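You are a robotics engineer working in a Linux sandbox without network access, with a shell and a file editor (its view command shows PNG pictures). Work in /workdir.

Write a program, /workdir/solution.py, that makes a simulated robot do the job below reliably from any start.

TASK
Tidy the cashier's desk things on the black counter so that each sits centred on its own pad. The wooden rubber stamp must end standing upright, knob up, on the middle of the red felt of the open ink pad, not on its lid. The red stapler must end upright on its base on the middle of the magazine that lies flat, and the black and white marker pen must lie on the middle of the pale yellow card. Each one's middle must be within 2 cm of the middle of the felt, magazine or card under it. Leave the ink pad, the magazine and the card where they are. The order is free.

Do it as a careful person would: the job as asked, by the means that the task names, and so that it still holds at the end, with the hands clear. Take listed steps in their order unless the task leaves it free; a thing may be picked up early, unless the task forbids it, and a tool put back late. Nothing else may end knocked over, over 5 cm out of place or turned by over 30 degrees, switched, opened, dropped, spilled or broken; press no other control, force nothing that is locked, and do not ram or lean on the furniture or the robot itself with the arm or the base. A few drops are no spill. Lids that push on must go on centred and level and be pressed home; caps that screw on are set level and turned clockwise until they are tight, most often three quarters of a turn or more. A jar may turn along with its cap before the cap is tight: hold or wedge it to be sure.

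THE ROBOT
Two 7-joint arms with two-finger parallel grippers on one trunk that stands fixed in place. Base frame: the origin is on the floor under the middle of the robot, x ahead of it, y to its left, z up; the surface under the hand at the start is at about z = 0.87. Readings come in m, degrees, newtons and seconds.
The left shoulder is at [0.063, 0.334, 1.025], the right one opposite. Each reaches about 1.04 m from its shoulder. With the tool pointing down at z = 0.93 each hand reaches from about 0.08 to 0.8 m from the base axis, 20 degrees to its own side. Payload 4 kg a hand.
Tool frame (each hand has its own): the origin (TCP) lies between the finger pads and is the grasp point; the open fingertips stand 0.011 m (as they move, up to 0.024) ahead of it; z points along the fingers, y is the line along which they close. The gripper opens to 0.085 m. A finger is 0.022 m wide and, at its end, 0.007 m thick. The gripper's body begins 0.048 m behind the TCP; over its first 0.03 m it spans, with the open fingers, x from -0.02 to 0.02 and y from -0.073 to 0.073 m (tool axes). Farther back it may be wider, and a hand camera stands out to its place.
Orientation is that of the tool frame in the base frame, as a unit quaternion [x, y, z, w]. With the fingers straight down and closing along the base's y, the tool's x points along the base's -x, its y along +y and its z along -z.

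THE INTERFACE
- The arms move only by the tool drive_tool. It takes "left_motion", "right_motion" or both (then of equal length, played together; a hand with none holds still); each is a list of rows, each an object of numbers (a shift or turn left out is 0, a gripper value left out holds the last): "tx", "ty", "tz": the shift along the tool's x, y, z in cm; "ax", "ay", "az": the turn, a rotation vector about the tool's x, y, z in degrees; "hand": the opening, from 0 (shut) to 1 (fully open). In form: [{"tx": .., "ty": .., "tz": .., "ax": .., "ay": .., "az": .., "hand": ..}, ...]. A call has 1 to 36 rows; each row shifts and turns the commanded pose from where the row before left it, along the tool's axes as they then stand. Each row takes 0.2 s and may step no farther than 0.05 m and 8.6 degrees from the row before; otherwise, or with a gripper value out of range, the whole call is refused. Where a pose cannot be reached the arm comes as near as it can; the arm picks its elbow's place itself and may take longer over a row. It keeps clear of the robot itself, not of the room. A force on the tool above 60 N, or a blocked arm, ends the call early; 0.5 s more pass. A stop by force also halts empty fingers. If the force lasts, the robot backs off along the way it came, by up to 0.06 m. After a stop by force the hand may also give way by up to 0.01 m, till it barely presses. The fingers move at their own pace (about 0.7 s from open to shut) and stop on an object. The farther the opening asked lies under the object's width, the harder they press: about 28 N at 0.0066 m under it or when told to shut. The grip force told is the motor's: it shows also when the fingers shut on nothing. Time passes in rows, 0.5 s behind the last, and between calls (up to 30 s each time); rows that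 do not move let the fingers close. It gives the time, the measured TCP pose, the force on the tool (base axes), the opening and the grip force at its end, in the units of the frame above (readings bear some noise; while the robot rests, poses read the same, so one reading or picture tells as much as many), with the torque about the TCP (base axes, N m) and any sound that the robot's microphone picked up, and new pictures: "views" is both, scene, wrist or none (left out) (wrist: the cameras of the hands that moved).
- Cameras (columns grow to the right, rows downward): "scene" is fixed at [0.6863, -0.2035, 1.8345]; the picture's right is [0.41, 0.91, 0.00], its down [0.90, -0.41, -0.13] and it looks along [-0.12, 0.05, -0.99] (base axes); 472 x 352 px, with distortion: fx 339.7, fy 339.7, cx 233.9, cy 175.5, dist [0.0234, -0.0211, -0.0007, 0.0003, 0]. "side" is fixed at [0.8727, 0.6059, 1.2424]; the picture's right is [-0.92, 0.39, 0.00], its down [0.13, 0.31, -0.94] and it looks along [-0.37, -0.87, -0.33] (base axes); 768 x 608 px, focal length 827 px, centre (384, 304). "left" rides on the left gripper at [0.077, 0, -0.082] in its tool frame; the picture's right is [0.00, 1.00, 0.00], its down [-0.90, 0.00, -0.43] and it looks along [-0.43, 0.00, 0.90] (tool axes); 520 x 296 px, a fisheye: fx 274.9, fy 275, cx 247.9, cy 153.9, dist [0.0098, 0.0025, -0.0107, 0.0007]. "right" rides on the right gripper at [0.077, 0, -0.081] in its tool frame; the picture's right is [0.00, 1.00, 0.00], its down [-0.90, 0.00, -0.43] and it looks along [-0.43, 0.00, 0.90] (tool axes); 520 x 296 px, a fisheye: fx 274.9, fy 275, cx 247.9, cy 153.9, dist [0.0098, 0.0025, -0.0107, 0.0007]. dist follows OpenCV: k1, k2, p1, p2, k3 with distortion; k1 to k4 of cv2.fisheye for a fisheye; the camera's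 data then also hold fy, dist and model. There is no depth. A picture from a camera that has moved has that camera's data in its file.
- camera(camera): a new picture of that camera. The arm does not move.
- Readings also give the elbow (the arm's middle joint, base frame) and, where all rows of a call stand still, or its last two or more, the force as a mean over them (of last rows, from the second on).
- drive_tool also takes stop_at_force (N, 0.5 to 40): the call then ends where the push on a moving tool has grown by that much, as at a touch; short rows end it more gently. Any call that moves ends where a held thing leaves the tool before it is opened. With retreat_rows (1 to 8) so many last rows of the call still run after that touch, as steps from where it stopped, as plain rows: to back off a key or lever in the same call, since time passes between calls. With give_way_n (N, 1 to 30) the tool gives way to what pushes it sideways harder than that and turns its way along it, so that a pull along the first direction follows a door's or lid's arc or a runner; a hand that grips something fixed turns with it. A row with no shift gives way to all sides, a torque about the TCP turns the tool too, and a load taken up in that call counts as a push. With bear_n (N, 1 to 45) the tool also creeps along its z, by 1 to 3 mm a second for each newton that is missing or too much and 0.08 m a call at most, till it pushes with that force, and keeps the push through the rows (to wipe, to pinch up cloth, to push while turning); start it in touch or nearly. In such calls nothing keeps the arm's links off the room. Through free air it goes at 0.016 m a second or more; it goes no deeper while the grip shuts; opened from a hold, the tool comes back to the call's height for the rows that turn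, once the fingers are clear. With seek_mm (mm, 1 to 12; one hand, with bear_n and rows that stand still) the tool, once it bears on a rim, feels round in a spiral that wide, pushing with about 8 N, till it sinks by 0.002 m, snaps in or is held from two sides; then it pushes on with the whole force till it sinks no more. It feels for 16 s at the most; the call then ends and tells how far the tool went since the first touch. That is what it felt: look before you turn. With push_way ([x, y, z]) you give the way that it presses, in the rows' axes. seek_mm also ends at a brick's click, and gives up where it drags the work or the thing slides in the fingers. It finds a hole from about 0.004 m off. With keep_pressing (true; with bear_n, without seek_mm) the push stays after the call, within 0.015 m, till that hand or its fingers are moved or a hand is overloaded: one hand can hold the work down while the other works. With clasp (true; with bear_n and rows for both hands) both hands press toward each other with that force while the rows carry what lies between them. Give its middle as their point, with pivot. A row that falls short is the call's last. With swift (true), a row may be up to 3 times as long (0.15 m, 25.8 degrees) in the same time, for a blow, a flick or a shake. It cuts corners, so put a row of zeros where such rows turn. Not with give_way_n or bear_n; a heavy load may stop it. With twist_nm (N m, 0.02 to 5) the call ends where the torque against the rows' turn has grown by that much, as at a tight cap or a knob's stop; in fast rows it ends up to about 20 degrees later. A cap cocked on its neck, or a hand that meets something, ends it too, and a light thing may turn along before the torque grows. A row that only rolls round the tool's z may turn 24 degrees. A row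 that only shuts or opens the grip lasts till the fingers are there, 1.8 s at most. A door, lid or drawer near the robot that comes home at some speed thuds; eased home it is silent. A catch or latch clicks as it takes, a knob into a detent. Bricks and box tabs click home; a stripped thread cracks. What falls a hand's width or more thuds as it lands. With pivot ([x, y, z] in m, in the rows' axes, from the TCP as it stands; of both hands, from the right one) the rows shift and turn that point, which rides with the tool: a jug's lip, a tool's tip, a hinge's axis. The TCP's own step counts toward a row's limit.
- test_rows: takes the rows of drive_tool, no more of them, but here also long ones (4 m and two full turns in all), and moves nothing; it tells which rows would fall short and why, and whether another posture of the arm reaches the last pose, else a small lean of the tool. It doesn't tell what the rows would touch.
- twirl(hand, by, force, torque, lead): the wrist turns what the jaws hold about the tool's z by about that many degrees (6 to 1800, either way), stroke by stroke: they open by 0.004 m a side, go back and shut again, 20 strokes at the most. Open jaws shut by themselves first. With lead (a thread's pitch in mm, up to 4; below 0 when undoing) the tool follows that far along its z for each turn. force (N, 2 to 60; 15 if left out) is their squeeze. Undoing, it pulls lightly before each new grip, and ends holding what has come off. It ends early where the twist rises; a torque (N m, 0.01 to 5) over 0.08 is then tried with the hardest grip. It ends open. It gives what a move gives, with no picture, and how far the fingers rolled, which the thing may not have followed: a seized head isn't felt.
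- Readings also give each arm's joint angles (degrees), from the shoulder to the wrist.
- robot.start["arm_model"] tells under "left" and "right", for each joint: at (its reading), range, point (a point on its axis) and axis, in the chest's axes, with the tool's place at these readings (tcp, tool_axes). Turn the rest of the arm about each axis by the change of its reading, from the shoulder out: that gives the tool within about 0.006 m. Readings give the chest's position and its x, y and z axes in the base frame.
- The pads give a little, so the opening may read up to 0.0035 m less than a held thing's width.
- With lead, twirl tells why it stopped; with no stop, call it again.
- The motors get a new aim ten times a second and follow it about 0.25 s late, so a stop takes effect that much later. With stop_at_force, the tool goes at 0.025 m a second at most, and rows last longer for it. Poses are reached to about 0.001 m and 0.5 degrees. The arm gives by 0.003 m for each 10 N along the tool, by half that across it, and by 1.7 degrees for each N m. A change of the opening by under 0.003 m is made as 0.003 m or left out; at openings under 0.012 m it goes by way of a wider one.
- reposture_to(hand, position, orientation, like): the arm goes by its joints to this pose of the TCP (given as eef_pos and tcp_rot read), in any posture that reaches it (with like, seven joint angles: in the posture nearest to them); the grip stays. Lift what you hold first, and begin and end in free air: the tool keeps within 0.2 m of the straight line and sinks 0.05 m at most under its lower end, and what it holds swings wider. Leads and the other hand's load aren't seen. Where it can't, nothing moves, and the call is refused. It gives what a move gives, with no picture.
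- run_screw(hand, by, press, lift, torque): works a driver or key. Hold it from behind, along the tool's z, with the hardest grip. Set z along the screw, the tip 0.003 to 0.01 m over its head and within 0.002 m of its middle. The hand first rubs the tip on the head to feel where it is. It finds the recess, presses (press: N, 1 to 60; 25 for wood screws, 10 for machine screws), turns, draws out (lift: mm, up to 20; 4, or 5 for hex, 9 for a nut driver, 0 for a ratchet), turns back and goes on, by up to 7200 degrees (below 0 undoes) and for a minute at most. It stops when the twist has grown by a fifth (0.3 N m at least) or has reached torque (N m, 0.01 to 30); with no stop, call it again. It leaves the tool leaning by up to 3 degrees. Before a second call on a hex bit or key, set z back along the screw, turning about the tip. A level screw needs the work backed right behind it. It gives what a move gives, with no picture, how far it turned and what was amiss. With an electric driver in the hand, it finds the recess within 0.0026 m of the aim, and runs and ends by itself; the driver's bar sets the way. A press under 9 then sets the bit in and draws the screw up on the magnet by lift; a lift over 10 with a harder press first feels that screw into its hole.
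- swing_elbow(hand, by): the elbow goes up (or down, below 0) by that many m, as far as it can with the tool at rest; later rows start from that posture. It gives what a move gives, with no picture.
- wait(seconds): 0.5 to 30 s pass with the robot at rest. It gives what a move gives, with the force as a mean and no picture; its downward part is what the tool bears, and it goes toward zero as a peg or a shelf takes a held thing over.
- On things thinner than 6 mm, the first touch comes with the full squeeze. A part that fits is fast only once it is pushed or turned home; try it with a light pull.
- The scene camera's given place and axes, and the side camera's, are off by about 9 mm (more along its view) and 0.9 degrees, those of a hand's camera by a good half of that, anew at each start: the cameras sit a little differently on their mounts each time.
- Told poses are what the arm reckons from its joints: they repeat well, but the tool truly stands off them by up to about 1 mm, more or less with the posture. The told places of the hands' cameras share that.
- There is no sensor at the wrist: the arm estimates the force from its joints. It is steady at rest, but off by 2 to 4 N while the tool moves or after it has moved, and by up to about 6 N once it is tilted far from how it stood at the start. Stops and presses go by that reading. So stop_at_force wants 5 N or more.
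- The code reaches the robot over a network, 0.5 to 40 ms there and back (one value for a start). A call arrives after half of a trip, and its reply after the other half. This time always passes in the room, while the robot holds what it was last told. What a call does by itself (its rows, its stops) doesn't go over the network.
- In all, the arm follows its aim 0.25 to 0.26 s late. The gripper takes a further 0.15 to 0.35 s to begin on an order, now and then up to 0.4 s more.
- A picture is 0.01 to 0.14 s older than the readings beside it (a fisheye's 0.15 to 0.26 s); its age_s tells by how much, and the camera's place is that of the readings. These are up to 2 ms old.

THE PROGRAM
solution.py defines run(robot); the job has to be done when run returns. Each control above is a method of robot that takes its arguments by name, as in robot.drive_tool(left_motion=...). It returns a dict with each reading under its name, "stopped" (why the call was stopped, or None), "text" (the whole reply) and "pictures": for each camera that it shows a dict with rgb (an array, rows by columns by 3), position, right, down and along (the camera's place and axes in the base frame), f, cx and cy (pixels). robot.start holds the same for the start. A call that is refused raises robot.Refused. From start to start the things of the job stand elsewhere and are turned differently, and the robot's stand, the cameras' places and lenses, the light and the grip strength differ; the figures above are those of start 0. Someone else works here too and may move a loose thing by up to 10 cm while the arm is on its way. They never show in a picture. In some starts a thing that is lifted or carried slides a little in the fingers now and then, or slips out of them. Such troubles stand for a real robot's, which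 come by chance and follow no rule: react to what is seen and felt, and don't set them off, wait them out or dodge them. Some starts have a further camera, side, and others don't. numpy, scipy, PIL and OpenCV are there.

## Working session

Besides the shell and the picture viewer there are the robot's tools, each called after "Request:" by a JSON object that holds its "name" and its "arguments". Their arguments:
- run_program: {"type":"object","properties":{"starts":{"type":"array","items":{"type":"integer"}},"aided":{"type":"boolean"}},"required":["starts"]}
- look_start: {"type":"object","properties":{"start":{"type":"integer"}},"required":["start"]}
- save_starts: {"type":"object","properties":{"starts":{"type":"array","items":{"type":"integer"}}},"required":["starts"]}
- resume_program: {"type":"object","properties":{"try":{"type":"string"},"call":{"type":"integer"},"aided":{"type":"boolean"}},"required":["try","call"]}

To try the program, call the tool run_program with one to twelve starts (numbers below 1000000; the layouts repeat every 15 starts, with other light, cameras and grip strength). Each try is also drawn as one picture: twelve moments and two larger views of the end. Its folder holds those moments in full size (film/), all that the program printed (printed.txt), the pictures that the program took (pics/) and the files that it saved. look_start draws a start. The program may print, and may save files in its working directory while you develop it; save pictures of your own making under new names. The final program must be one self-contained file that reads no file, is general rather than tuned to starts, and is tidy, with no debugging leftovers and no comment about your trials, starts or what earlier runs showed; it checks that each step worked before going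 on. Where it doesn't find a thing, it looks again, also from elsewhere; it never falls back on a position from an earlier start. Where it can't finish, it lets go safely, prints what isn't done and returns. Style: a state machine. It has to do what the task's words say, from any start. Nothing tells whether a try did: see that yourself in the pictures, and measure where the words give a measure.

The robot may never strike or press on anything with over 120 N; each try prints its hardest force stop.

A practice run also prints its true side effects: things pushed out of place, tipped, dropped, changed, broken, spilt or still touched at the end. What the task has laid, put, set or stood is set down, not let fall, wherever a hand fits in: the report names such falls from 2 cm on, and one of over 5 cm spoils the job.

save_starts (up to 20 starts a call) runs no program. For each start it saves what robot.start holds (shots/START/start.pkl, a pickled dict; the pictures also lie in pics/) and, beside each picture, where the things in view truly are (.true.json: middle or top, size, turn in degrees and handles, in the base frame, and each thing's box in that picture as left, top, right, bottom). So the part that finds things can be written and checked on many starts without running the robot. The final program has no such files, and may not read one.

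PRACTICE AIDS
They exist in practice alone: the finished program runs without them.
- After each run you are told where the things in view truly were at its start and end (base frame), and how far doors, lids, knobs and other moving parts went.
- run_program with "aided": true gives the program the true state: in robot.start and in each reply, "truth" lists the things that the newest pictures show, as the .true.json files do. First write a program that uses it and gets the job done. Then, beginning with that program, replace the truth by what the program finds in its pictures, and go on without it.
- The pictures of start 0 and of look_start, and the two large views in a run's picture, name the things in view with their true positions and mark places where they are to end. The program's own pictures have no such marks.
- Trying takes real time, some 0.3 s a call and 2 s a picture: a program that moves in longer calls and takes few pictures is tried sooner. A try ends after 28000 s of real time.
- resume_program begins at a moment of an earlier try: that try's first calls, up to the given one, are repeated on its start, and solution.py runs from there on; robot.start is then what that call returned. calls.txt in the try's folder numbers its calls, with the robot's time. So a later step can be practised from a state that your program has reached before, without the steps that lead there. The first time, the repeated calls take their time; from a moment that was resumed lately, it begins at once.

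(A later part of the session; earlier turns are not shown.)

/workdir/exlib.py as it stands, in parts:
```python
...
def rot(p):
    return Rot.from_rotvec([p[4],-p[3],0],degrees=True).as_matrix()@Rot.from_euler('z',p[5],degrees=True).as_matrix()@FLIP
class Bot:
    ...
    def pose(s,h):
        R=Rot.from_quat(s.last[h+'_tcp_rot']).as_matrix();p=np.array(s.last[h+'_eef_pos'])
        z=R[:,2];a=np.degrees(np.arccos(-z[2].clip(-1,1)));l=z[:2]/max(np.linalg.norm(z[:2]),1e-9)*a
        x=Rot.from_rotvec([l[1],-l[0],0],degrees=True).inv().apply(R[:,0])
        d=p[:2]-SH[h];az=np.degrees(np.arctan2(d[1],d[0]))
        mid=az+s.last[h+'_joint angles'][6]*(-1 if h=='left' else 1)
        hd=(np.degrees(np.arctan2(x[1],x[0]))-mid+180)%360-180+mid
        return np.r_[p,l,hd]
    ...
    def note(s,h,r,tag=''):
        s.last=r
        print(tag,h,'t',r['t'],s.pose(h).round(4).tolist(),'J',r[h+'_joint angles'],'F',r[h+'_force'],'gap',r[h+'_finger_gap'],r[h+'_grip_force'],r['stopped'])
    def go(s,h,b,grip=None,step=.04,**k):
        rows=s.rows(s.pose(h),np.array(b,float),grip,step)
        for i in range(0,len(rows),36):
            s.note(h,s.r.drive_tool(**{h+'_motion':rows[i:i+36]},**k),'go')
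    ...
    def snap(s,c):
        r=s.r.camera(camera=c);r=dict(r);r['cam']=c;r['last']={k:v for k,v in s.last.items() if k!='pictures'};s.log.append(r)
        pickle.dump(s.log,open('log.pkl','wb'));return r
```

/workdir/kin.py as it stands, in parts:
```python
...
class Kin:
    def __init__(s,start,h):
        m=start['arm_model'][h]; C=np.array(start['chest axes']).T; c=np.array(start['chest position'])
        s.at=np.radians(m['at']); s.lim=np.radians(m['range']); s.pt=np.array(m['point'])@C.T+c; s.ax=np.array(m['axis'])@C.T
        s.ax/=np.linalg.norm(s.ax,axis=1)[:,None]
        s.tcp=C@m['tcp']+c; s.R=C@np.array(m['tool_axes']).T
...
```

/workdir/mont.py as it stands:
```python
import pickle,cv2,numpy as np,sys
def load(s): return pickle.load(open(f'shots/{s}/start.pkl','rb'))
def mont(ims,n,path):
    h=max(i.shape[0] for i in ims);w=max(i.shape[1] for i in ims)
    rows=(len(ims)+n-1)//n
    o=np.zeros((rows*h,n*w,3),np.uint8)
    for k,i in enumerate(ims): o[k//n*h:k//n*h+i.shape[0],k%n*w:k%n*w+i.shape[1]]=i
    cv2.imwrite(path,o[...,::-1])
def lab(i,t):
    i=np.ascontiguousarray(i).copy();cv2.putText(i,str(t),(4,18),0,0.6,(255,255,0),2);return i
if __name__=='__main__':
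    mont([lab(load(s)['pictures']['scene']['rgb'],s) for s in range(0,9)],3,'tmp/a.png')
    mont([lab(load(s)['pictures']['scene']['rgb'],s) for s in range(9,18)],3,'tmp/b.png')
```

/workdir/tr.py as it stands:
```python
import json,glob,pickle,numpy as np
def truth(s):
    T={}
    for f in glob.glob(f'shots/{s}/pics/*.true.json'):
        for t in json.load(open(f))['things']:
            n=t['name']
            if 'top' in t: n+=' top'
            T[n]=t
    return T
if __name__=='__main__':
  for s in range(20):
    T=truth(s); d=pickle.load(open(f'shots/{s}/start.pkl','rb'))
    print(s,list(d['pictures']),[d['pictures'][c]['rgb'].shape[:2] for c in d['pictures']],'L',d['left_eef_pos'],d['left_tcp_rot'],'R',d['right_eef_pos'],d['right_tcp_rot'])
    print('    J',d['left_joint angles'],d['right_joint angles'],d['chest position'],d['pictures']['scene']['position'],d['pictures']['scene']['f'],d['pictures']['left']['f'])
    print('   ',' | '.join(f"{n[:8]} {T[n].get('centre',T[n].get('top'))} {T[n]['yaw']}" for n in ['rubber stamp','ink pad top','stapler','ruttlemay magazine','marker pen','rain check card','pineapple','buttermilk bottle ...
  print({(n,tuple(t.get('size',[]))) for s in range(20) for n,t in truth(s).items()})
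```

View /workdir/tmp/a.png

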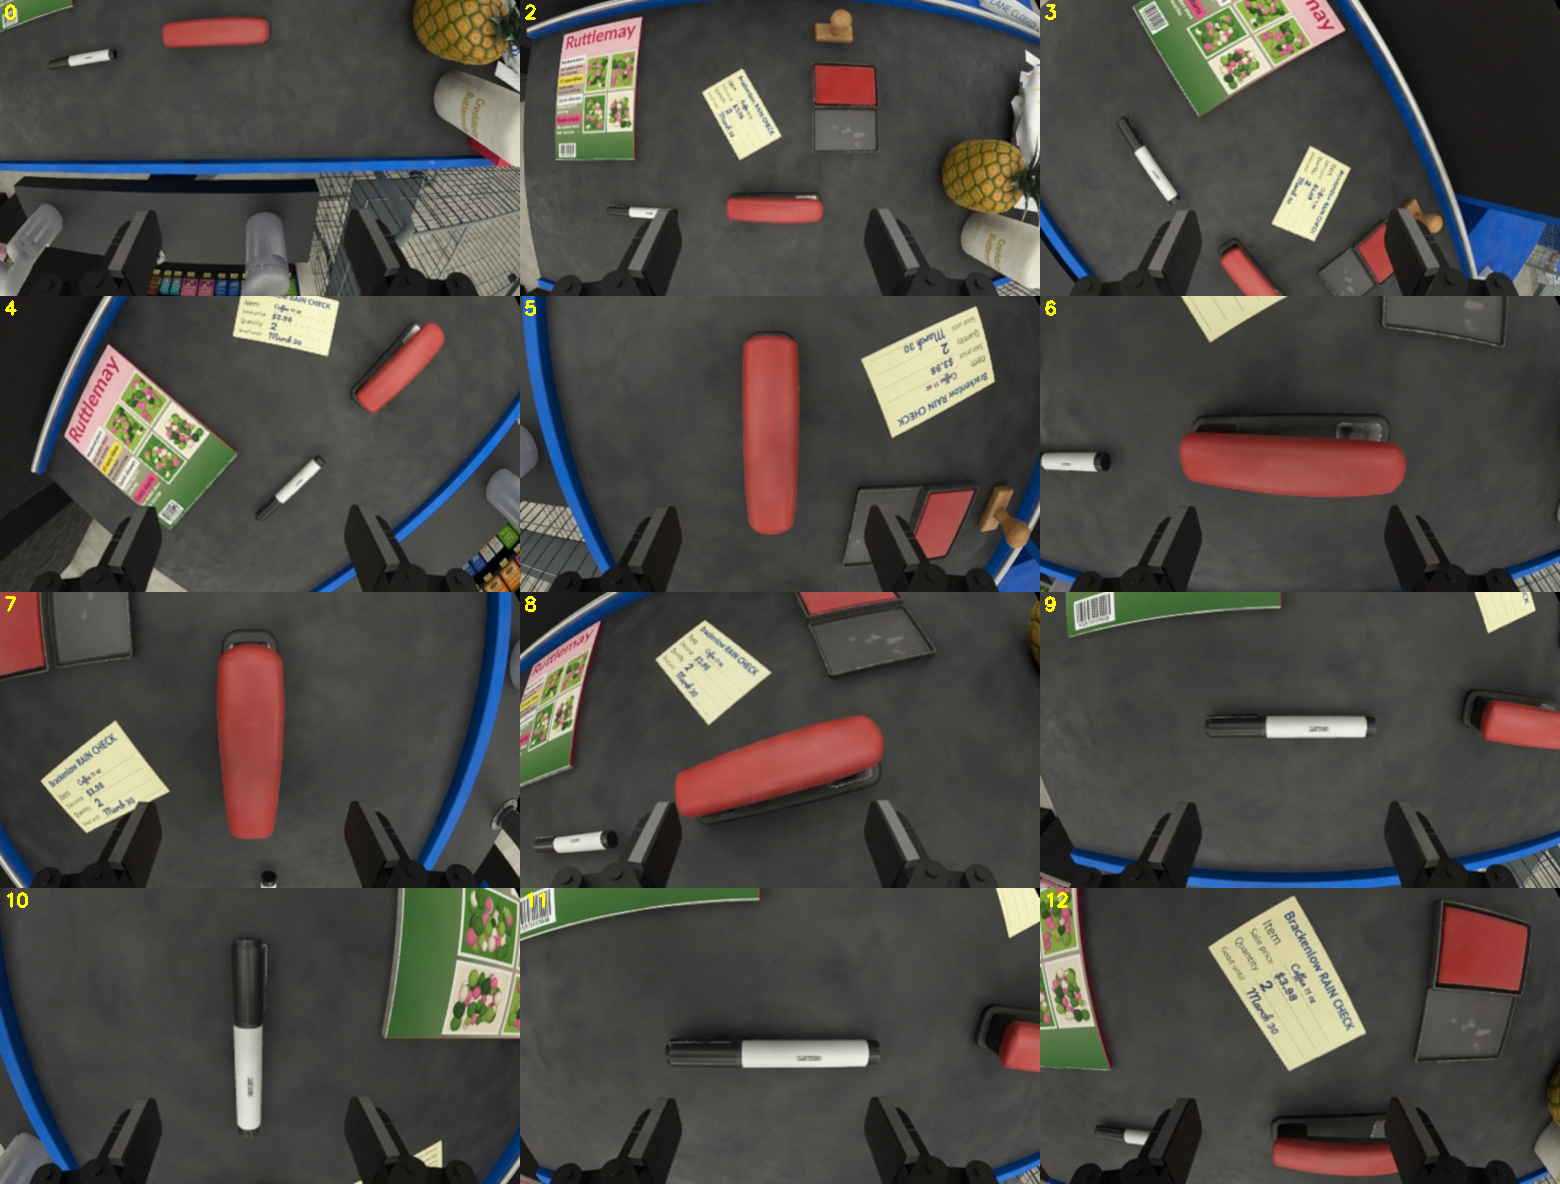

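View /workdir/tmp/b.png

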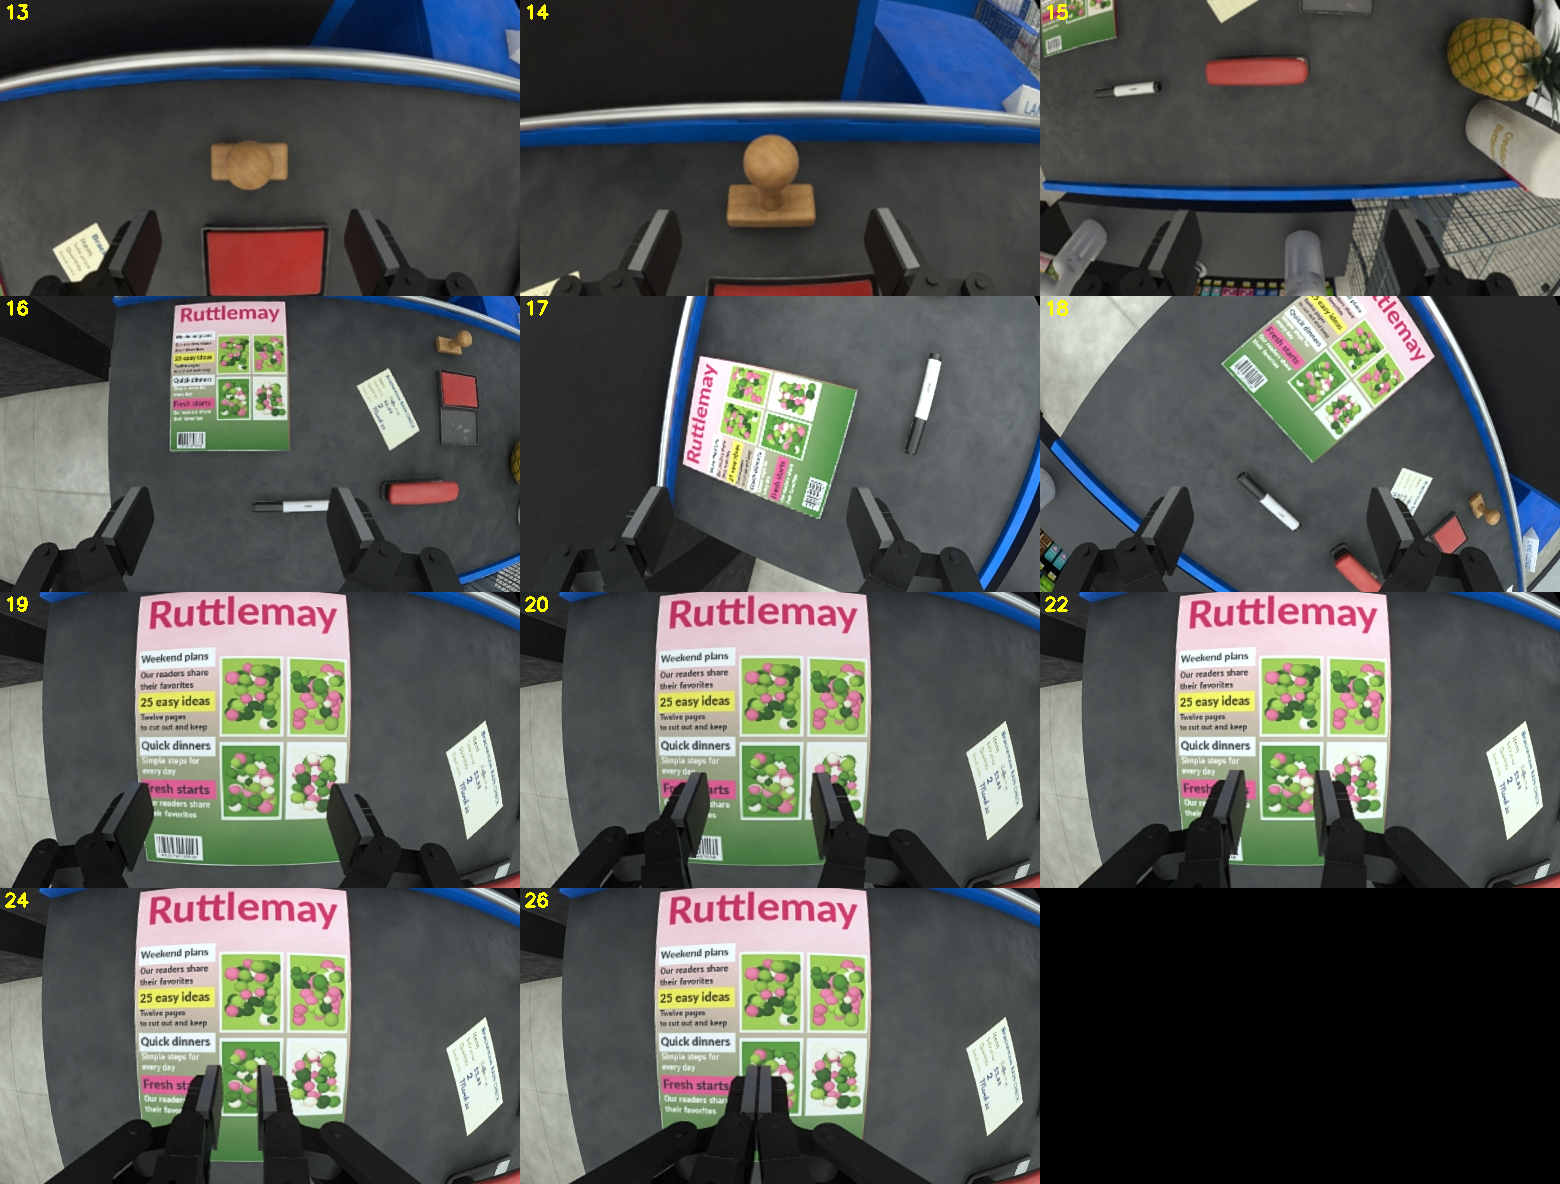

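```bash
cd /workdir; cat > cal0.py <<'E'
import pickle,cv2,numpy as np,time,itertools
from scipy.spatial.transform import Rotation as Rot
from scipy.optimize import least_squares
from mont import *
np.set_printoptions(precision=4,suppress=True,linewidth=150)
class V:
    def __init__(s,name,p):
        s.name=name;s.rgb=p['rgb'];s.p0=np.array(p['position']);s.R0=np.array([p['right'],p['down'],p['along']]).T
        s.K=np.array([[p['f'],0,p['cx']],[0,p.get('fy',p['f']),p['cy']],[0,0,1]]);s.fish=p.get('model')=='fisheye';s.D=np.array(p.get('dist',np.zeros(5)),float);s.set(np.zeros(6))
    def set(s,e): s.p=s.p0+s.R0@e[:3];s.R=s.R0@Rot.from_rotvec(e[3:]).as_matrix()
    def proj(s,P):
        c=((P-s.p)@s.R).reshape(-1,1,3).copy();c[...,2]=np.maximum(c[...,2],1e-3)
        f=cv2.fisheye.projectPoints if s.fish else cv2.projectPoints
        return f(c,np.zeros(3),np.zeros(3),s.K,s.D)[0].reshape(*P.shape[:-1],2)
    def rays(s,uv):
        f=cv2.fisheye.undistortPoints if s.fish else cv2.undistortPoints
        n=f(np.asarray(uv,float).reshape(-1,1,2),s.K,s.D).reshape(-1,2);n=np.c_[n,np.ones(len(n))]
        return n/np.linalg.norm(n,axis=1)[:,None]
    def hit(s,rays,z):
        d=rays@s.R.T;return s.p+d*((z-s.p[2])/d[:,2])[:,None]
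    def rect(s,G):
        uv=s.proj(G).astype(np.float32);return cv2.remap(s.rgb,uv,None,cv2.INTER_CUBIC),uv
def calib(vs):
    res=.001;X,Y=np.meshgrid(np.arange(.33,.88,res),np.arange(-.48,.22,res),indexing='ij');G=np.dstack([X,Y,X*0+.87])
    sift=cv2.SIFT_create();F=[]
    for v in vs:
        im,uv=v.rect(G);h,w=v.rgb.shape[:2];m=(uv[...,0]>5)&(uv[...,0]<w-5)&(uv[...,1]>5)&(uv[...,1]<(185 if v.fish else h-5))
        k,d=sift.detectAndCompute(cv2.cvtColor(im,cv2.COLOR_RGB2GRAY),m.astype(np.uint8))
        P=np.array([[.33+q.pt[1]*res,-.48+q.pt[0]*res,.87] for q in k]).reshape(-1,3);F.append((P,d,v.rays(v.proj(P)) if len(P) else None))
    M=[]
    for i,j in itertools.combinations(range(len(vs)),2):
        if len(F[i][0])<3 or len(F[j][0])<3:continue
        m=[(a.queryIdx,a.trainIdx) for a,b in cv2.BFMatcher().knnMatch(F[i][1],F[j][1],k=2) if a.distance<.75*b.distance and np.linalg.norm(F[i][0][a.queryIdx]-F[j][0][a.trainIdx])<.05]
        if len(m)>5:
            m=np.array(m);P=F[i][0][m[:,0]];z=np.where((abs(P[:,0]-.73)<.15)&(abs(P[:,1]-.08)<.12),.877,.87);M.append((i,j,F[i][2][m[:,0]],F[j][2][m[:,1]],z))
    print([(i,j,len(z)) for i,j,a,b,z in M])
    names=sorted({v.name for v in vs});sig=np.array([.004,.004,.005,.007,.007,.007])
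    def f(x):
        for v in vs:v.set(x.reshape(-1,6)[names.index(v.name)]*sig*(1 if v.fish else 2))
        r=np.concatenate([(vs[i].hit(a,z)-vs[j].hit(b,z))[:,:2] for i,j,a,b,z in M])/.001
        f.r=r
        return np.r_[(r/(1+(r**2).sum(1))[:,None]**.4).ravel(),x]
    x=least_squares(f,np.zeros(6*len(names))).x;f(x);print('med',np.median(np.linalg.norm(f.r,axis=1)))
    return {n:x.reshape(-1,6)[i]*sig*(1 if n in('left','right') else 2) for i,n in enumerate(names)}
if __name__=='__main__':
    L=pickle.load(open('runs/002_start0/log.pkl','rb'));A=[V(r['cam'],r['pictures'][r['cam']]) for r in L]
    for idx in ([1,2,3,4,16,17,18],[2,4,16,17],[2,3,16,18],[1,2,3,4,5,7,8,10,12,16,17,18,19,21]):
        t=time.time();c=calib([A[i] for i in idx]);print(c,time.time()-t)
    pickle.dump(c,open('tmp/cal0.pkl','wb'))
E
python3 cal0.py | cut -c1-400; python3 -c "
from mont import *
L=pickle.load(open('runs/002_start0/log.pkl','rb'))
mont([np.clip(255*(r['pictures']['side']['rgb'][0:400,330:768]/255.)**.6,0,255).astype('uint8') for r in L[-3:]],3,'tmp/a.png')"
```

```text
[(0, 1, 241), (0, 2, 106), (0, 3, 216), (0, 4, 146), (0, 5, 138), (0, 6, 97), (1, 2, 107), (1, 3, 211), (1, 4, 156), (1, 5, 126), (1, 6, 97), (2, 3, 145), (2, 4, 129), (2, 5, 113), (2, 6, 120), (3, 4, 194), (3, 5, 186), (3, 6, 137), (4, 5, 208), (4, 6, 234), (5, 6, 209)]
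med 1.0501202598483057
{'left': array([ 0.0015,  0.0062, -0.0051, -0.0052,  0.0044, -0.0148]), 'right': array([-0.0036, -0.0136, -0.0007, -0.0258,  0.0045, -0.0202]), 'scene': array([ 0.0156,  0.0132, -0.0081,  0.012 , -0.0068, -0.0233])} 1.1686460971832275
[(0, 1, 211), (0, 2, 159), (0, 3, 118), (1, 2, 206), (1, 3, 170), (2, 3, 207)]
med 0.9524239464186673
{'left': array([ 0.0076,  0.0014, -0.0082, -0.0181, -0.0069, -0.021 ]), 'right': array([-0.0037, -0.0111,  0.0019, -0.0181,  0.004 , -0.0246])} 0.43035268783569336
[(0, 1, 121), (0, 2, 157), (0, 3, 121), (1, 2, 133), (1, 3, 127), (2, 3, 246)]
med 0.6325910014353819
{'left': array([ 0.002 ,  0.0101, -0.0075,  0.0059,  0.0034, -0.0111]), 'right': array([-0.0013, -0.0101, -0.0022, -0.018 ,  0.0034, -0.0158])} 0.4192681312561035
[(0, 1, 234), (0, 2, 105), (0, 3, 213), (0, 4, 32), (0, 5, 8), (0, 6, 114), (0, 7, 33), (0, 8, 43), (0, 9, 152), (0, 10, 119), (0, 11, 101), (0, 12, 98), (0, 13, 102), (1, 2, 122), (1, 3, 197), (1, 4, 32), (1, 5, 12), (1, 6, 144), (1, 7, 35), (1, 8, 55), (1, 9, 146), (1, 10, 118), (1, 11, 116), (1, 12, 95), (1, 13, 108), (2, 3, 129), (2, 4, 12), (2, 6, 73), (2, 7, 56), (2, 8, 80), (2, 9, 126), (2,
med 1.2453212731794912
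{'left': array([ 0.0039,  0.0029, -0.0103, -0.0117, -0.005 ,  0.0032]), 'right': array([ 0.0003, -0.003 ,  0.0008, -0.0037, -0.0086,  0.0029]), 'scene': array([ 0.0029,  0.0013, -0.0107,  0.0036,  0.006 ,  0.0003]), 'side': array([-0.0006, -0.0021, -0.0008, -0.0071,  0.0017,  0.0057])} 3.2146542072296143
```

View /workdir/tmp/a.png

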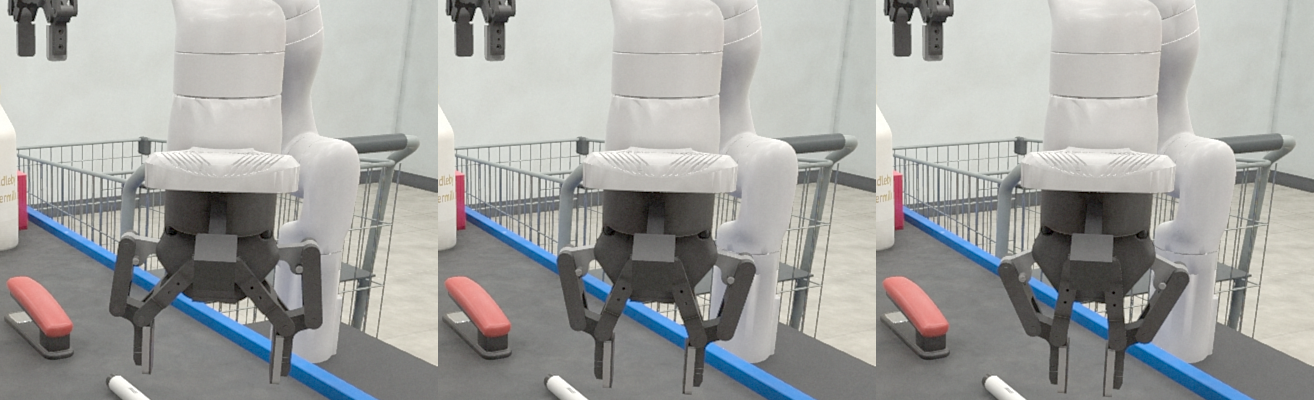

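```bash
cd /workdir; sed -i 's/^        print(tag,h/        if r["stopped"] or tag=="rep": print(tag,h/' exlib.py; sed -i 's/        for i in range(0,len(rows),36):/        rows+=[{"tx":0}]*3\n        for i in range(0,len(rows),36):/' exlib.py; cat exlib.py > solution.py; cat >> solution.py <<'E'
def run(robot):
    b=Bot(robot)
    for h in('left','right'):
        p=b.pose(h);p[2]=1.2;p[0]=min(p[0],.42);b.go(h,p)
    b.go('left',[.40,.30,1.2,0,0,0])
    b.go('right',[.45,-.28,1.2,0,0,0]);print(b.last['right_joint angles'],b.pose('right'))
    b.note('right',robot.reposture_to(hand='right',position=[.45,-.28,1.2],orientation=Rot.from_matrix(rot([0,0,0,0,0,0])).as_quat().tolist(),like=[0,10,0,70,0,100,0]),'rep')
    b.snap('scene')
    for p in ([.58,-.25,1.2,25,0,0],[.58,-.12,1.08,5,10,100],[.58,-.12,1.08,5,-10,-80],[.527,-.255,1.0,0,0,90],[.527,-.255,.98,0,0,0],[.527,-.255,.98,0,0,-90],[.527,-.255,.98,-25,0,0],[.51,-.024,1.0,0,0,0],[.51,-.024,.95,0,0,90],[.51,-.024,.95,0,0,0],[.65,-.2,1.0,0,0,0],[.78,-.356,1.0,25,0,0],[.75,-.356,.97,50,0,0],[.68,-.37,1.0,20,0,0]):
        b.go('right',p);b.snap('right')
    b.go('right',[.35,-.36,1.2,0,0,0])
    for p in ([.58,.05,1.2,25,0,0],[.58,.0,1.08,5,-10,-100],[.58,.0,1.08,5,10,80],[.7,.08,1.0,20,0,0]):
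        b.go('left',p);b.snap('left')
    b.go('left',[.40,.30,1.2,0,0,0]);b.snap('side');b.snap('scene')
E
```

```text
(no output)
```

Request:
{"name": "run_program", "arguments": {"starts": [0,15], "aided": true}}

```text
start 0: the program ran to its end; ended at 90 s after 46 calls; force stops 0; side effects: none; picture: runs/003_start0/film.png
truly, at the start (base frame, m): rubber stamp middle [0.807, -0.356, 0.909], turned 90.0 degrees; ink pad top [0.716, -0.37, 0.884], turned 90.0 degrees; stapler middle [0.527, -0.255, 0.886], turned 90.0 degrees; ruttlemay magazine middle [0.73, 0.08, 0.873], turned 90.0 degrees; marker pen middle [0.51, -0.024, 0.879], turned 90.0 degrees; rain check card middle [0.672, -0.202, 0.87], turned -151.0 degrees; lid middle [0.445, -0.665, 1.123], turned -170.0 degrees; stapler arm middle [0.527, -0.254, 0.911], turned to -0.0 degrees (shut 0.0, open 9.0); buttermilk bottle middle [0.445, -0.665, 0.999], turned -170.0 degrees; pineapple middle [0.57, -0.6, 1.005], turned 90.0 degrees; ink pad middle [0.68, -0.37, 0.878], turned 90.0 degrees
truly, at the end (base frame, m): rubber stamp middle [0.807, -0.356, 0.909], turned 90.0 degrees; ink pad top [0.716, -0.37, 0.884], turned 90.0 degrees; stapler middle [0.527, -0.255, 0.886], turned 90.0 degrees; ruttlemay magazine middle [0.73, 0.08, 0.873], turned 90.0 degrees; marker pen middle [0.51, -0.024, 0.879], turned 90.0 degrees; rain check card middle [0.672, -0.202, 0.87], turned -151.0 degrees; lid middle [0.445, -0.665, 1.123], turned -170.0 degrees; stapler arm middle [0.527, -0.254, 0.911], turned to -0.0 degrees (shut 0.0, open 9.0); buttermilk bottle middle [0.445, -0.665, 0.999], turned -170.0 degrees; pineapple middle [0.57, -0.6, 1.005], turned 90.0 degrees
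truly, parts that move: stapler arm turns from 0 (shut) to 9 (open) degrees: -0 at the start, -0 to -0 on the way, -0 at the end
[41.0, 14.1, 48.2, 65.9, -10.5, 104.5, 3.4] [ 0.4499     -0.2792      1.1992     -0.11527826 -0.34354297 -0.22918281]
rep right t 18.6 [0.4501, -0.28, 1.2004, 0.2292, -0.1146, -0.0] J [8.3, 11.9, 1.5, 64.6, -0.2, 103.3, -6.9] F [-0.6, -0.2, 0.3] gap 0.0852 0.0 None

start 15: the program ran to its end; ended at 94 s after 46 calls; force stops 0; side effects: none; picture: runs/003_start15/film.png
truly, at the start (base frame, m): rubber stamp middle [0.807, -0.356, 0.909], turned 90.0 degrees; ink pad top [0.716, -0.37, 0.884], turned 90.0 degrees; stapler middle [0.527, -0.255, 0.886], turned 90.0 degrees; ruttlemay magazine middle [0.73, 0.08, 0.873], turned 90.0 degrees; marker pen middle [0.51, -0.024, 0.879], turned 90.0 degrees; rain check card middle [0.672, -0.202, 0.87], turned -151.0 degrees; stapler arm middle [0.527, -0.253, 0.911], turned to -0.0 degrees (shut 0.0, open 9.0); lid middle [0.445, -0.665, 1.123], turned -170.0 degrees; buttermilk bottle middle [0.445, -0.665, 0.999], turned -170.0 degrees; pineapple middle [0.57, -0.6, 1.005], turned 90.0 degrees
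truly, at the end (base frame, m): rubber stamp middle [0.807, -0.356, 0.909], turned 90.0 degrees; ink pad top [0.716, -0.37, 0.884], turned 90.0 degrees; stapler middle [0.527, -0.255, 0.886], turned 90.0 degrees; ruttlemay magazine middle [0.73, 0.08, 0.873], turned 90.0 degrees; marker pen middle [0.481, 0.054, 0.879], turned 92.0 degrees; rain check card middle [0.672, -0.202, 0.87], turned -151.0 degrees; lid middle [0.445, -0.665, 1.123], turned -170.0 degrees; stapler arm middle [0.527, -0.253, 0.911], turned to -0.0 degrees (shut 0.0, open 9.0); buttermilk bottle middle [0.445, -0.665, 0.999], turned -170.0 degrees; pineapple middle [0.57, -0.6, 1.005], turned 90.0 degrees
truly, parts that move: stapler arm turns from 0 (shut) to 9 (open) degrees: -0 at the start, -0 to -0 on the way, -0 at the end
[149.7, -15.1, 130.2, 65.9, 11.7, 104.0, -15.8] [ 4.49800000e-01 -2.79700000e-01  1.20010000e+00  0.00000000e+00
  1.14591521e-01  1.42108547e-14]
rep right t 22.5 [0.4499, -0.2802, 1.1998, 0.1146, 0.0001, 0.1146] J [6.8, 11.9, -0.3, 64.7, 0.0, 103.3, -7.0] F [-0.6, 0.2, 2.9] gap 0.0852 0.0 None
```

```bash
cd /workdir; sed -i 's/^    print(\[(i,j,len.*$//' cal0.py; cat > cal1.py <<'E'
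from cal0 import *
for run in ('003_start15','003_start0'):
    L=pickle.load(open(f'runs/{run}/log.pkl','rb'));A=[V(r['cam'],r['pictures'][r['cam']]) for r in L]
    print([(i,t['centre'][1]) for i,r in enumerate(L) for t in r['truth'] if t['name']=='marker pen'])
    for idx in ([0,1,2,3,15,16,17],[1,2,3],[15,16,17],[2,3],list(range(19))+[20],range(21)):
        t=time.time();c=calib([A[i] for i in idx]);print({k:(v*1000).round(1).tolist() for k,v in c.items()})
    pickle.dump(c,open(f'tmp/cal_{run}.pkl','wb'))
E
python3 cal1.py
```

```text
[(0, -0.024), (1, -0.024), (2, -0.024), (3, -0.024), (4, -0.024), (5, -0.024), (6, -0.024), (7, -0.024), (8, -0.024), (9, 0.054), (10, 0.054), (11, 0.054), (12, 0.054), (13, 0.054), (14, 0.054), (15, 0.054), (16, 0.054), (17, 0.054), (18, 0.054), (19, 0.054), (20, 0.054)]
med 0.4865797373220363
{'left': [0.5, -1.9, -3.0, -8.6, 6.2, 6.7], 'right': [5.0, 2.5, -6.5, 4.4, 2.2, 3.4], 'scene': [-1.2, 1.2, 13.3, -11.5, 5.8, 4.7]}
med 0.5210957225404127
{'right': [4.9, 1.7, -6.9, 2.3, 2.2, 3.5]}
med 0.443075606959006
{'left': [0.6, -1.7, -3.6, -8.2, 6.0, 4.3]}
med 2.1721962439621723
{'right': [4.5, 0.3, 0.6, 0.2, 3.0, 0.0]}
med 0.4422833503465303
{'left': [0.6, -0.8, -3.1, -5.5, 5.8, 8.9], 'right': [4.7, 1.5, -6.9, 1.5, 2.5, 5.8], 'scene': [3.7, 0.7, 11.1, -11.3, 0.9, 9.6]}
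med 0.44693382524318437
{'left': [0.6, -0.8, -3.1, -5.6, 5.9, 8.8], 'right': [4.6, 1.5, -6.9, 1.4, 2.6, 5.9], 'scene': [4.4, 2.2, 10.6, -9.5, 0.0, 9.6], 'side': [-1.6, -3.7, -3.2, 1.2, 5.8, -1.5]}
[(0, -0.024), (1, -0.024), (2, -0.024), (3, -0.024), (4, -0.024), (5, -0.024), (6, -0.024), (7, -0.024), (8, -0.024), (9, -0.024), (10, -0.024), (11, -0.024), (12, -0.024), (13, -0.024), (14, -0.024), (15, -0.024), (16, -0.024), (17, -0.024), (18, -0.024), (19, -0.024), (20, -0.024)]
med 0.505566256869931
{'left': [4.7, 3.2, -8.7, -11.6, -3.2, -7.7], 'right': [-1.0, -2.2, 2.4, -2.8, -6.9, 2.0], 'scene': [1.2, -3.9, -5.3, -2.0, 7.8, -3.5]}
med 0.3445521446432664
{'right': [-0.8, -2.6, 1.2, -3.5, -7.2, 3.1]}
med 0.3928637210848301
{'left': [4.8, 3.2, -9.3, -11.6, -3.4, -11.2]}
med 0.3873495861146681
{'right': [-2.4, -1.1, -0.0, 0.9, -2.0, -0.1]}
med 0.6607465454356467
{'left': [4.1, 4.4, -9.7, -8.2, -2.4, -5.8], 'right': [-1.1, -3.4, 1.2, -6.7, -6.8, 5.2], 'scene': [5.5, -1.5, -10.0, 1.1, 3.1, -0.0]}
med 0.6208451577230172
{'left': [4.0, 4.3, -9.7, -8.5, -2.2, -5.5], 'right': [-1.1, -3.4, 1.2, -6.5, -6.8, 5.4], 'scene': [7.6, -3.3, -10.4, -0.8, 0.9, 0.1], 'side': [0.7, -2.3, 0.2, -6.9, -0.2, 4.6]}
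```

```bash
cd /workdir; cat > geo.py <<'E'
from cal0 import *
L=pickle.load(open('runs/003_start0/log.pkl','rb'));A=[V(r['cam'],r['pictures'][r['cam']]) for r in L];c=pickle.load(open('tmp/cal_003_start0.pkl','rb'))
for v in A:v.set(c[v.name])
def plane(v,o,a,b,w,h,res=.0004):
    U,W=np.meshgrid(np.arange(-w,w,res),np.arange(h,-h,-res));G=np.array(o)+U[...,None]*np.array(a)+W[...,None]*np.array(b)
    im=(255*(v.rect(G)[0]/255.)**.7).astype('uint8');o=im.copy()
    for k in range(-10,11):
        col=(0,255,255) if k else (255,255,0)
        cv2.line(o,(round((w+k*.01)/res),0),(round((w+k*.01)/res),999),col);cv2.line(o,(0,round((h+k*.01)/res)),(999,round((h+k*.01)/res)),col)
    return cv2.addWeighted(im,.7,o,.3,0)
Y=(0,1,0);X=(-1,0,0);Z=(0,0,1)
d=np.array([.807,-.356,0])-A[19].p;d[2]=0;d/=np.linalg.norm(d)
ims=[plane(A[1],(.527,-.255,.92),Y,X,.09,.05),plane(A[6],(.527,-.255,.92),Y,X,.09,.05),plane(A[11],(.527+.017,-.255,.90),Y,Z,.09,.05),
plane(A[9],(.51,-.024,.879),Y,X,.09,.05),plane(A[8],(.51,-.024,.879),Y,X,.09,.05),plane(A[19],(.527+.017,-.255,.90),Y,Z,.09,.05),
plane(A[19],(.807,-.356,.91),np.cross(d,Z),Z,.09,.05),plane(A[19],(.807,-.356+.031,.91),X,Z,.09,.05),plane(A[19],(.527,-.255+.065,.90),X,Z,.09,.05),
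plane(A[14],(.68,-.37,.884),(1,0,0),Y,.09,.06),plane(A[19],(.30,-.1,.88),X,Z,.09,.05),plane(A[1],(.6,-.2,.89),(1,0,0),Y,.36,.2,.0016)]
mont(ims,3,'tmp/a.png')
# carve the red arm
g=np.stack(np.meshgrid(np.arange(-.03,.03,.001),np.arange(-.09,.09,.001),np.arange(0,.08,.001),indexing='ij'),-1)
P=g+[.527,-.255,.87];ok=np.ones(g.shape[:3],bool)
for i in (1,2,3,4,5,6,7,8,11,15,19):
    v=A[i];im=v.rgb.astype(float);m=(im[...,0]-im[...,1]>35)
    if v.fish:m[190:,:175]=True;m[190:,320:]=True
    uv=v.proj(P).round().astype(int);h,w=m.shape;ins=(uv[...,0]>=0)&(uv[...,0]<w)&(uv[...,1]>=0)&(uv[...,1]<h)
    ok&=~ins|m[uv[...,1].clip(0,h-1),uv[...,0].clip(0,w-1)]
for j in range(0,180,6):
    q=g[:,j][ok[:,j]]*1000
    if len(q):print(int(round(q[0,1])),q[:,0].min().round(),q[:,0].max().round(),q[:,2].min().round(),q[:,2].max().round(),end=' | ')
E
python3 geo.py
```

```text
-66 -9.0 9.0 30.0 56.0 | -60 -16.0 15.0 12.0 59.0 | -54 -21.0 17.0 5.0 61.0 | -48 -22.0 17.0 1.0 63.0 | -42 -22.0 17.0 2.0 65.0 | -36 -23.0 18.0 0.0 67.0 | -30 -22.0 18.0 0.0 69.0 | -24 -22.0 18.0 0.0 71.0 | -18 -21.0 18.0 10.0 73.0 | -12 -22.0 18.0 8.0 75.0 | -6 -21.0 18.0 9.0 76.0 | 0 -21.0 18.0 7.0 76.0 | 6 -21.0 18.0 6.0 75.0 | 12 -21.0 18.0 5.0 75.0 | 18 -21.0 18.0 4.0 74.0 | 24 -20.0 18.0 7.0 73.0 | 30 -20.0 18.0 9.0 71.0 | 36 -19.0 18.0 12.0 69.0 | 42 -19.0 17.0 15.0 67.0 | 48 -19.0 17.0 17.0 63.0 | 54 -18.0 17.0 20.0 58.0 | 60 -17.0 17.0 22.0 52.0 | 66 -16.0 17.0 25.0 46.0 | 72 -8.0 10.0 29.0 40.0 | 
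```

View /workdir/tmp/a.png

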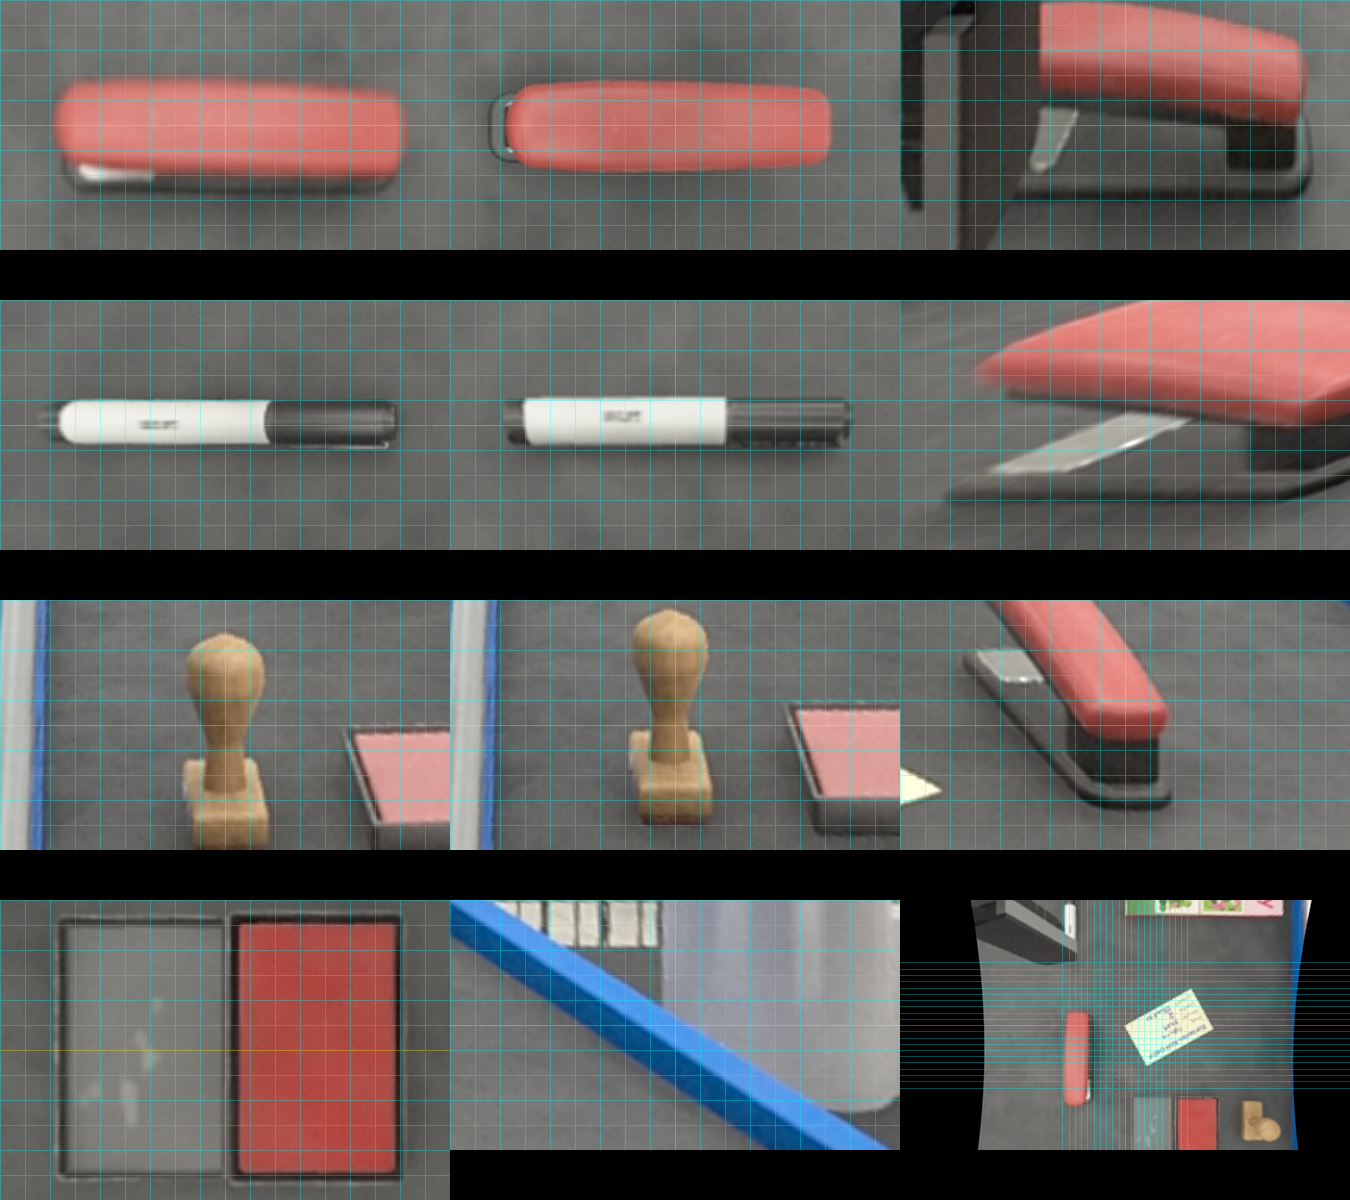

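Request:
{"name": "save_starts", "arguments": {"starts": [20,21,22,23,24,25,26,27,28,29,30,31,32,33,34,35,36,37,38,39]}}

```text
shots/20: start.pkl, pics/000_scene.true.json, pics/000_right.true.json, pics/000_left.true.json, pics/000_side.true.json
shots/21: start.pkl, pics/000_scene.true.json, pics/000_right.true.json, pics/000_left.true.json, pics/000_side.true.json
shots/22: start.pkl, pics/000_scene.true.json, pics/000_right.true.json, pics/000_left.true.json, pics/000_side.true.json
shots/23: start.pkl, pics/000_scene.true.json, pics/000_right.true.json, pics/000_left.true.json, pics/000_side.true.json
shots/24: start.pkl, pics/000_scene.true.json, pics/000_right.true.json, pics/000_left.true.json, pics/000_side.true.json
shots/25: start.pkl, pics/000_scene.true.json, pics/000_right.true.json, pics/000_left.true.json, pics/000_side.true.json
shots/26: start.pkl, pics/000_scene.true.json, pics/000_right.true.json, pics/000_left.true.json, pics/000_side.true.json
shots/27: start.pkl, pics/000_scene.true.json, pics/000_right.true.json, pics/000_left.true.json, pics/000_side.true.json
shots/28: start.pkl, pics/000_scene.true.json, pics/000_right.true.json, pics/000_left.true.json, pics/000_side.true.json
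shots/29: start.pkl, pics/000_scene.true.json, pics/000_right.true.json, pics/000_left.true.json, pics/000_side.true.json
shots/30: start.pkl, pics/000_scene.true.json, pics/000_right.true.json, pics/000_left.true.json, pics/000_side.true.json
shots/31: start.pkl, pics/000_scene.true.json, pics/000_right.true.json, pics/000_left.true.json, pics/000_side.true.json
shots/32: start.pkl, pics/000_scene.true.json, pics/000_right.true.json, pics/000_left.true.json, pics/000_side.true.json
shots/33: start.pkl, pics/000_scene.true.json, pics/000_right.true.json, pics/000_left.true.json, pics/000_side.true.json
shots/34: start.pkl, pics/000_scene.true.json, pics/000_right.true.json, pics/000_left.true.json, pics/000_side.true.json
shots/35: start.pkl, pics/000_scene.true.json, pics/000_right.true.json, pics/000_left.true.json, pics/000_side.true.json
shots/36: start.pkl, pics/000_scene.true.json, pics/000_right.true.json, pics/000_left.true.json, pics/000_side.true.json
shots/37: start.pkl, pics/000_scene.true.json, pics/000_right.true.json, pics/000_left.true.json, pics/000_side.true.json
shots/38: start.pkl, pics/000_scene.true.json, pics/000_right.true.json, pics/000_left.true.json, pics/000_side.true.json
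shots/39: start.pkl, pics/000_scene.true.json, pics/000_right.true.json, pics/000_left.true.json, pics/000_side.true.json
```

```bash
cd /workdir; cat > col.py <<'E'
from cal0 import *
from tr import truth
import collections
S=collections.defaultdict(list)
for s in range(40):
    d=load(s);T=truth(s)
    for c in('scene','left','right'):
        v=V(c,d['pictures'][c]);h,w=v.rgb.shape[:2]
        X,Y=np.meshgrid(np.arange(.38,.85,.01),np.arange(-.45,.15,.01));uv=v.proj(np.dstack([X,Y,X*0+.87])).reshape(-1,2).round().astype(int)
        uv=uv[(uv[:,0]>=0)&(uv[:,0]<w)&(uv[:,1]>=0)&(uv[:,1]<(h if c=='scene' else 185))];px=v.rgb[uv[:,1],uv[:,0]].astype(float)
        l=px.mean(1);m=np.percentile(l,35);px=px[abs(l/m-1)<.3];g=np.median(px,0);S['counter '+c].append(np.r_[g.mean(),g/g.mean()])
        im=cv2.blur(v.rgb.astype('f4'),(3,3))/g.astype('f4');hsv=cv2.cvtColor(im,cv2.COLOR_RGB2HSV);hsv[...,0]=(hsv[...,0]+90)%360-90
        for n,z,dy,dx in(('rubber stamp',.9,0,0),('ink pad top',.884,0,0),('stapler',.92,0,0),('marker pen',.88,-.02,0),('rain check card',.87,0,0),('ruttlemay magazine',.877,-.03,-.095)):
            if n not in T:continue
            p=np.array(T[n].get('centre',T[n].get('top')))+[dx,dy,0];p[2]=z;u=v.proj(p).round().astype(int);r=int(.02*v.K[0,0]/np.linalg.norm(p-v.p))
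            if not(r<u[0]<w-r and r<u[1]<h-r):continue
            q=hsv[u[1]-r:u[1]+r,u[0]-r:u[0]+r].reshape(-1,3)
            q=q[q[:,2]>max(1.6,.85*q[:,2].max())] if n[:2] in('ma','ra') else q[(q[:,1]>.3)&(q[:,2]>1.1)]
            if len(q)>10:S[n+(' scene' if c=='scene' else ' hand')].append(np.median(q,0))
for k in sorted(S):print(k,len(S[k]),np.percentile(S[k],[0,5,50,95,100],axis=0).T.round(2).tolist())
print(sum('side' in load(s)['pictures'] for s in range(40)))
E
python3 col.py
```

```text
counter left 40 [[74.33, 75.98, 89.5, 113.02, 116.67], [0.91, 0.94, 0.97, 1.03, 1.24], [0.96, 1.0, 1.01, 1.03, 1.04], [0.8, 0.95, 1.01, 1.05, 1.07]]
counter right 40 [[66.67, 73.3, 90.33, 106.05, 111.33], [0.92, 0.94, 0.99, 1.01, 1.03], [1.0, 1.0, 1.01, 1.03, 1.03], [0.95, 0.96, 1.0, 1.05, 1.06]]
counter scene 40 [[56.67, 65.28, 80.33, 93.37, 101.33], [0.86, 0.92, 0.99, 1.06, 1.08], [0.99, 1.0, 1.01, 1.03, 1.03], [0.92, 0.93, 0.99, 1.05, 1.13]]
ink pad top hand 70 [[0.37, 0.89, 1.54, 2.31, 2.47], [0.35, 0.43, 0.53, 0.59, 0.6], [2.09, 2.19, 2.39, 2.58, 2.63]]
ink pad top scene 40 [[1.26, 1.45, 1.84, 2.14, 2.32], [0.67, 0.69, 0.71, 0.73, 0.73], [2.14, 2.17, 2.3, 2.44, 2.51]]
marker pen hand 72 [[-81.23, -55.6, 14.37, 256.76, 262.52], [0.01, 0.02, 0.04, 0.09, 0.13], [2.16, 2.36, 2.74, 3.16, 3.3]]
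marker pen scene 36 [[-80.63, -47.78, 27.98, 240.95, 250.19], [0.0, 0.01, 0.02, 0.08, 0.09], [2.49, 2.55, 2.96, 3.34, 3.37]]
rain check card hand 71 [[-71.65, -49.19, 29.63, 249.22, 258.84], [0.01, 0.02, 0.06, 0.14, 0.17], [2.27, 2.39, 2.78, 3.33, 3.5]]
rain check card scene 40 [[-59.34, 21.79, 48.55, 230.3, 239.08], [0.01, 0.01, 0.09, 0.16, 0.19], [2.54, 2.69, 3.09, 3.52, 3.61]]
rubber stamp hand 31 [[28.03, 28.31, 29.94, 30.89, 31.15], [0.4, 0.43, 0.51, 0.54, 0.56], [1.5, 1.55, 1.73, 1.98, 2.01]]
rubber stamp scene 40 [[29.43, 29.91, 31.14, 32.05, 32.44], [0.42, 0.44, 0.47, 0.5, 0.51], [1.42, 1.78, 2.15, 2.36, 2.38]]
ruttlemay magazine hand 78 [[95.59, 97.1, 101.74, 104.5, 106.72], [0.38, 0.39, 0.42, 0.44, 0.45], [1.4, 1.54, 1.66, 1.78, 1.87]]
ruttlemay magazine scene 38 [[79.08, 93.9, 102.91, 106.84, 108.33], [0.35, 0.35, 0.39, 0.43, 0.43], [1.53, 1.56, 1.72, 1.81, 1.93]]
stapler hand 60 [[1.76, 1.81, 2.25, 3.0, 3.16], [0.42, 0.47, 0.53, 0.57, 0.58], [1.92, 2.31, 2.56, 2.77, 2.89]]
stapler scene 40 [[0.84, 1.34, 2.0, 2.74, 2.84], [0.45, 0.47, 0.51, 0.53, 0.55], [2.1, 2.23, 2.61, 2.82, 2.88]]
40
```

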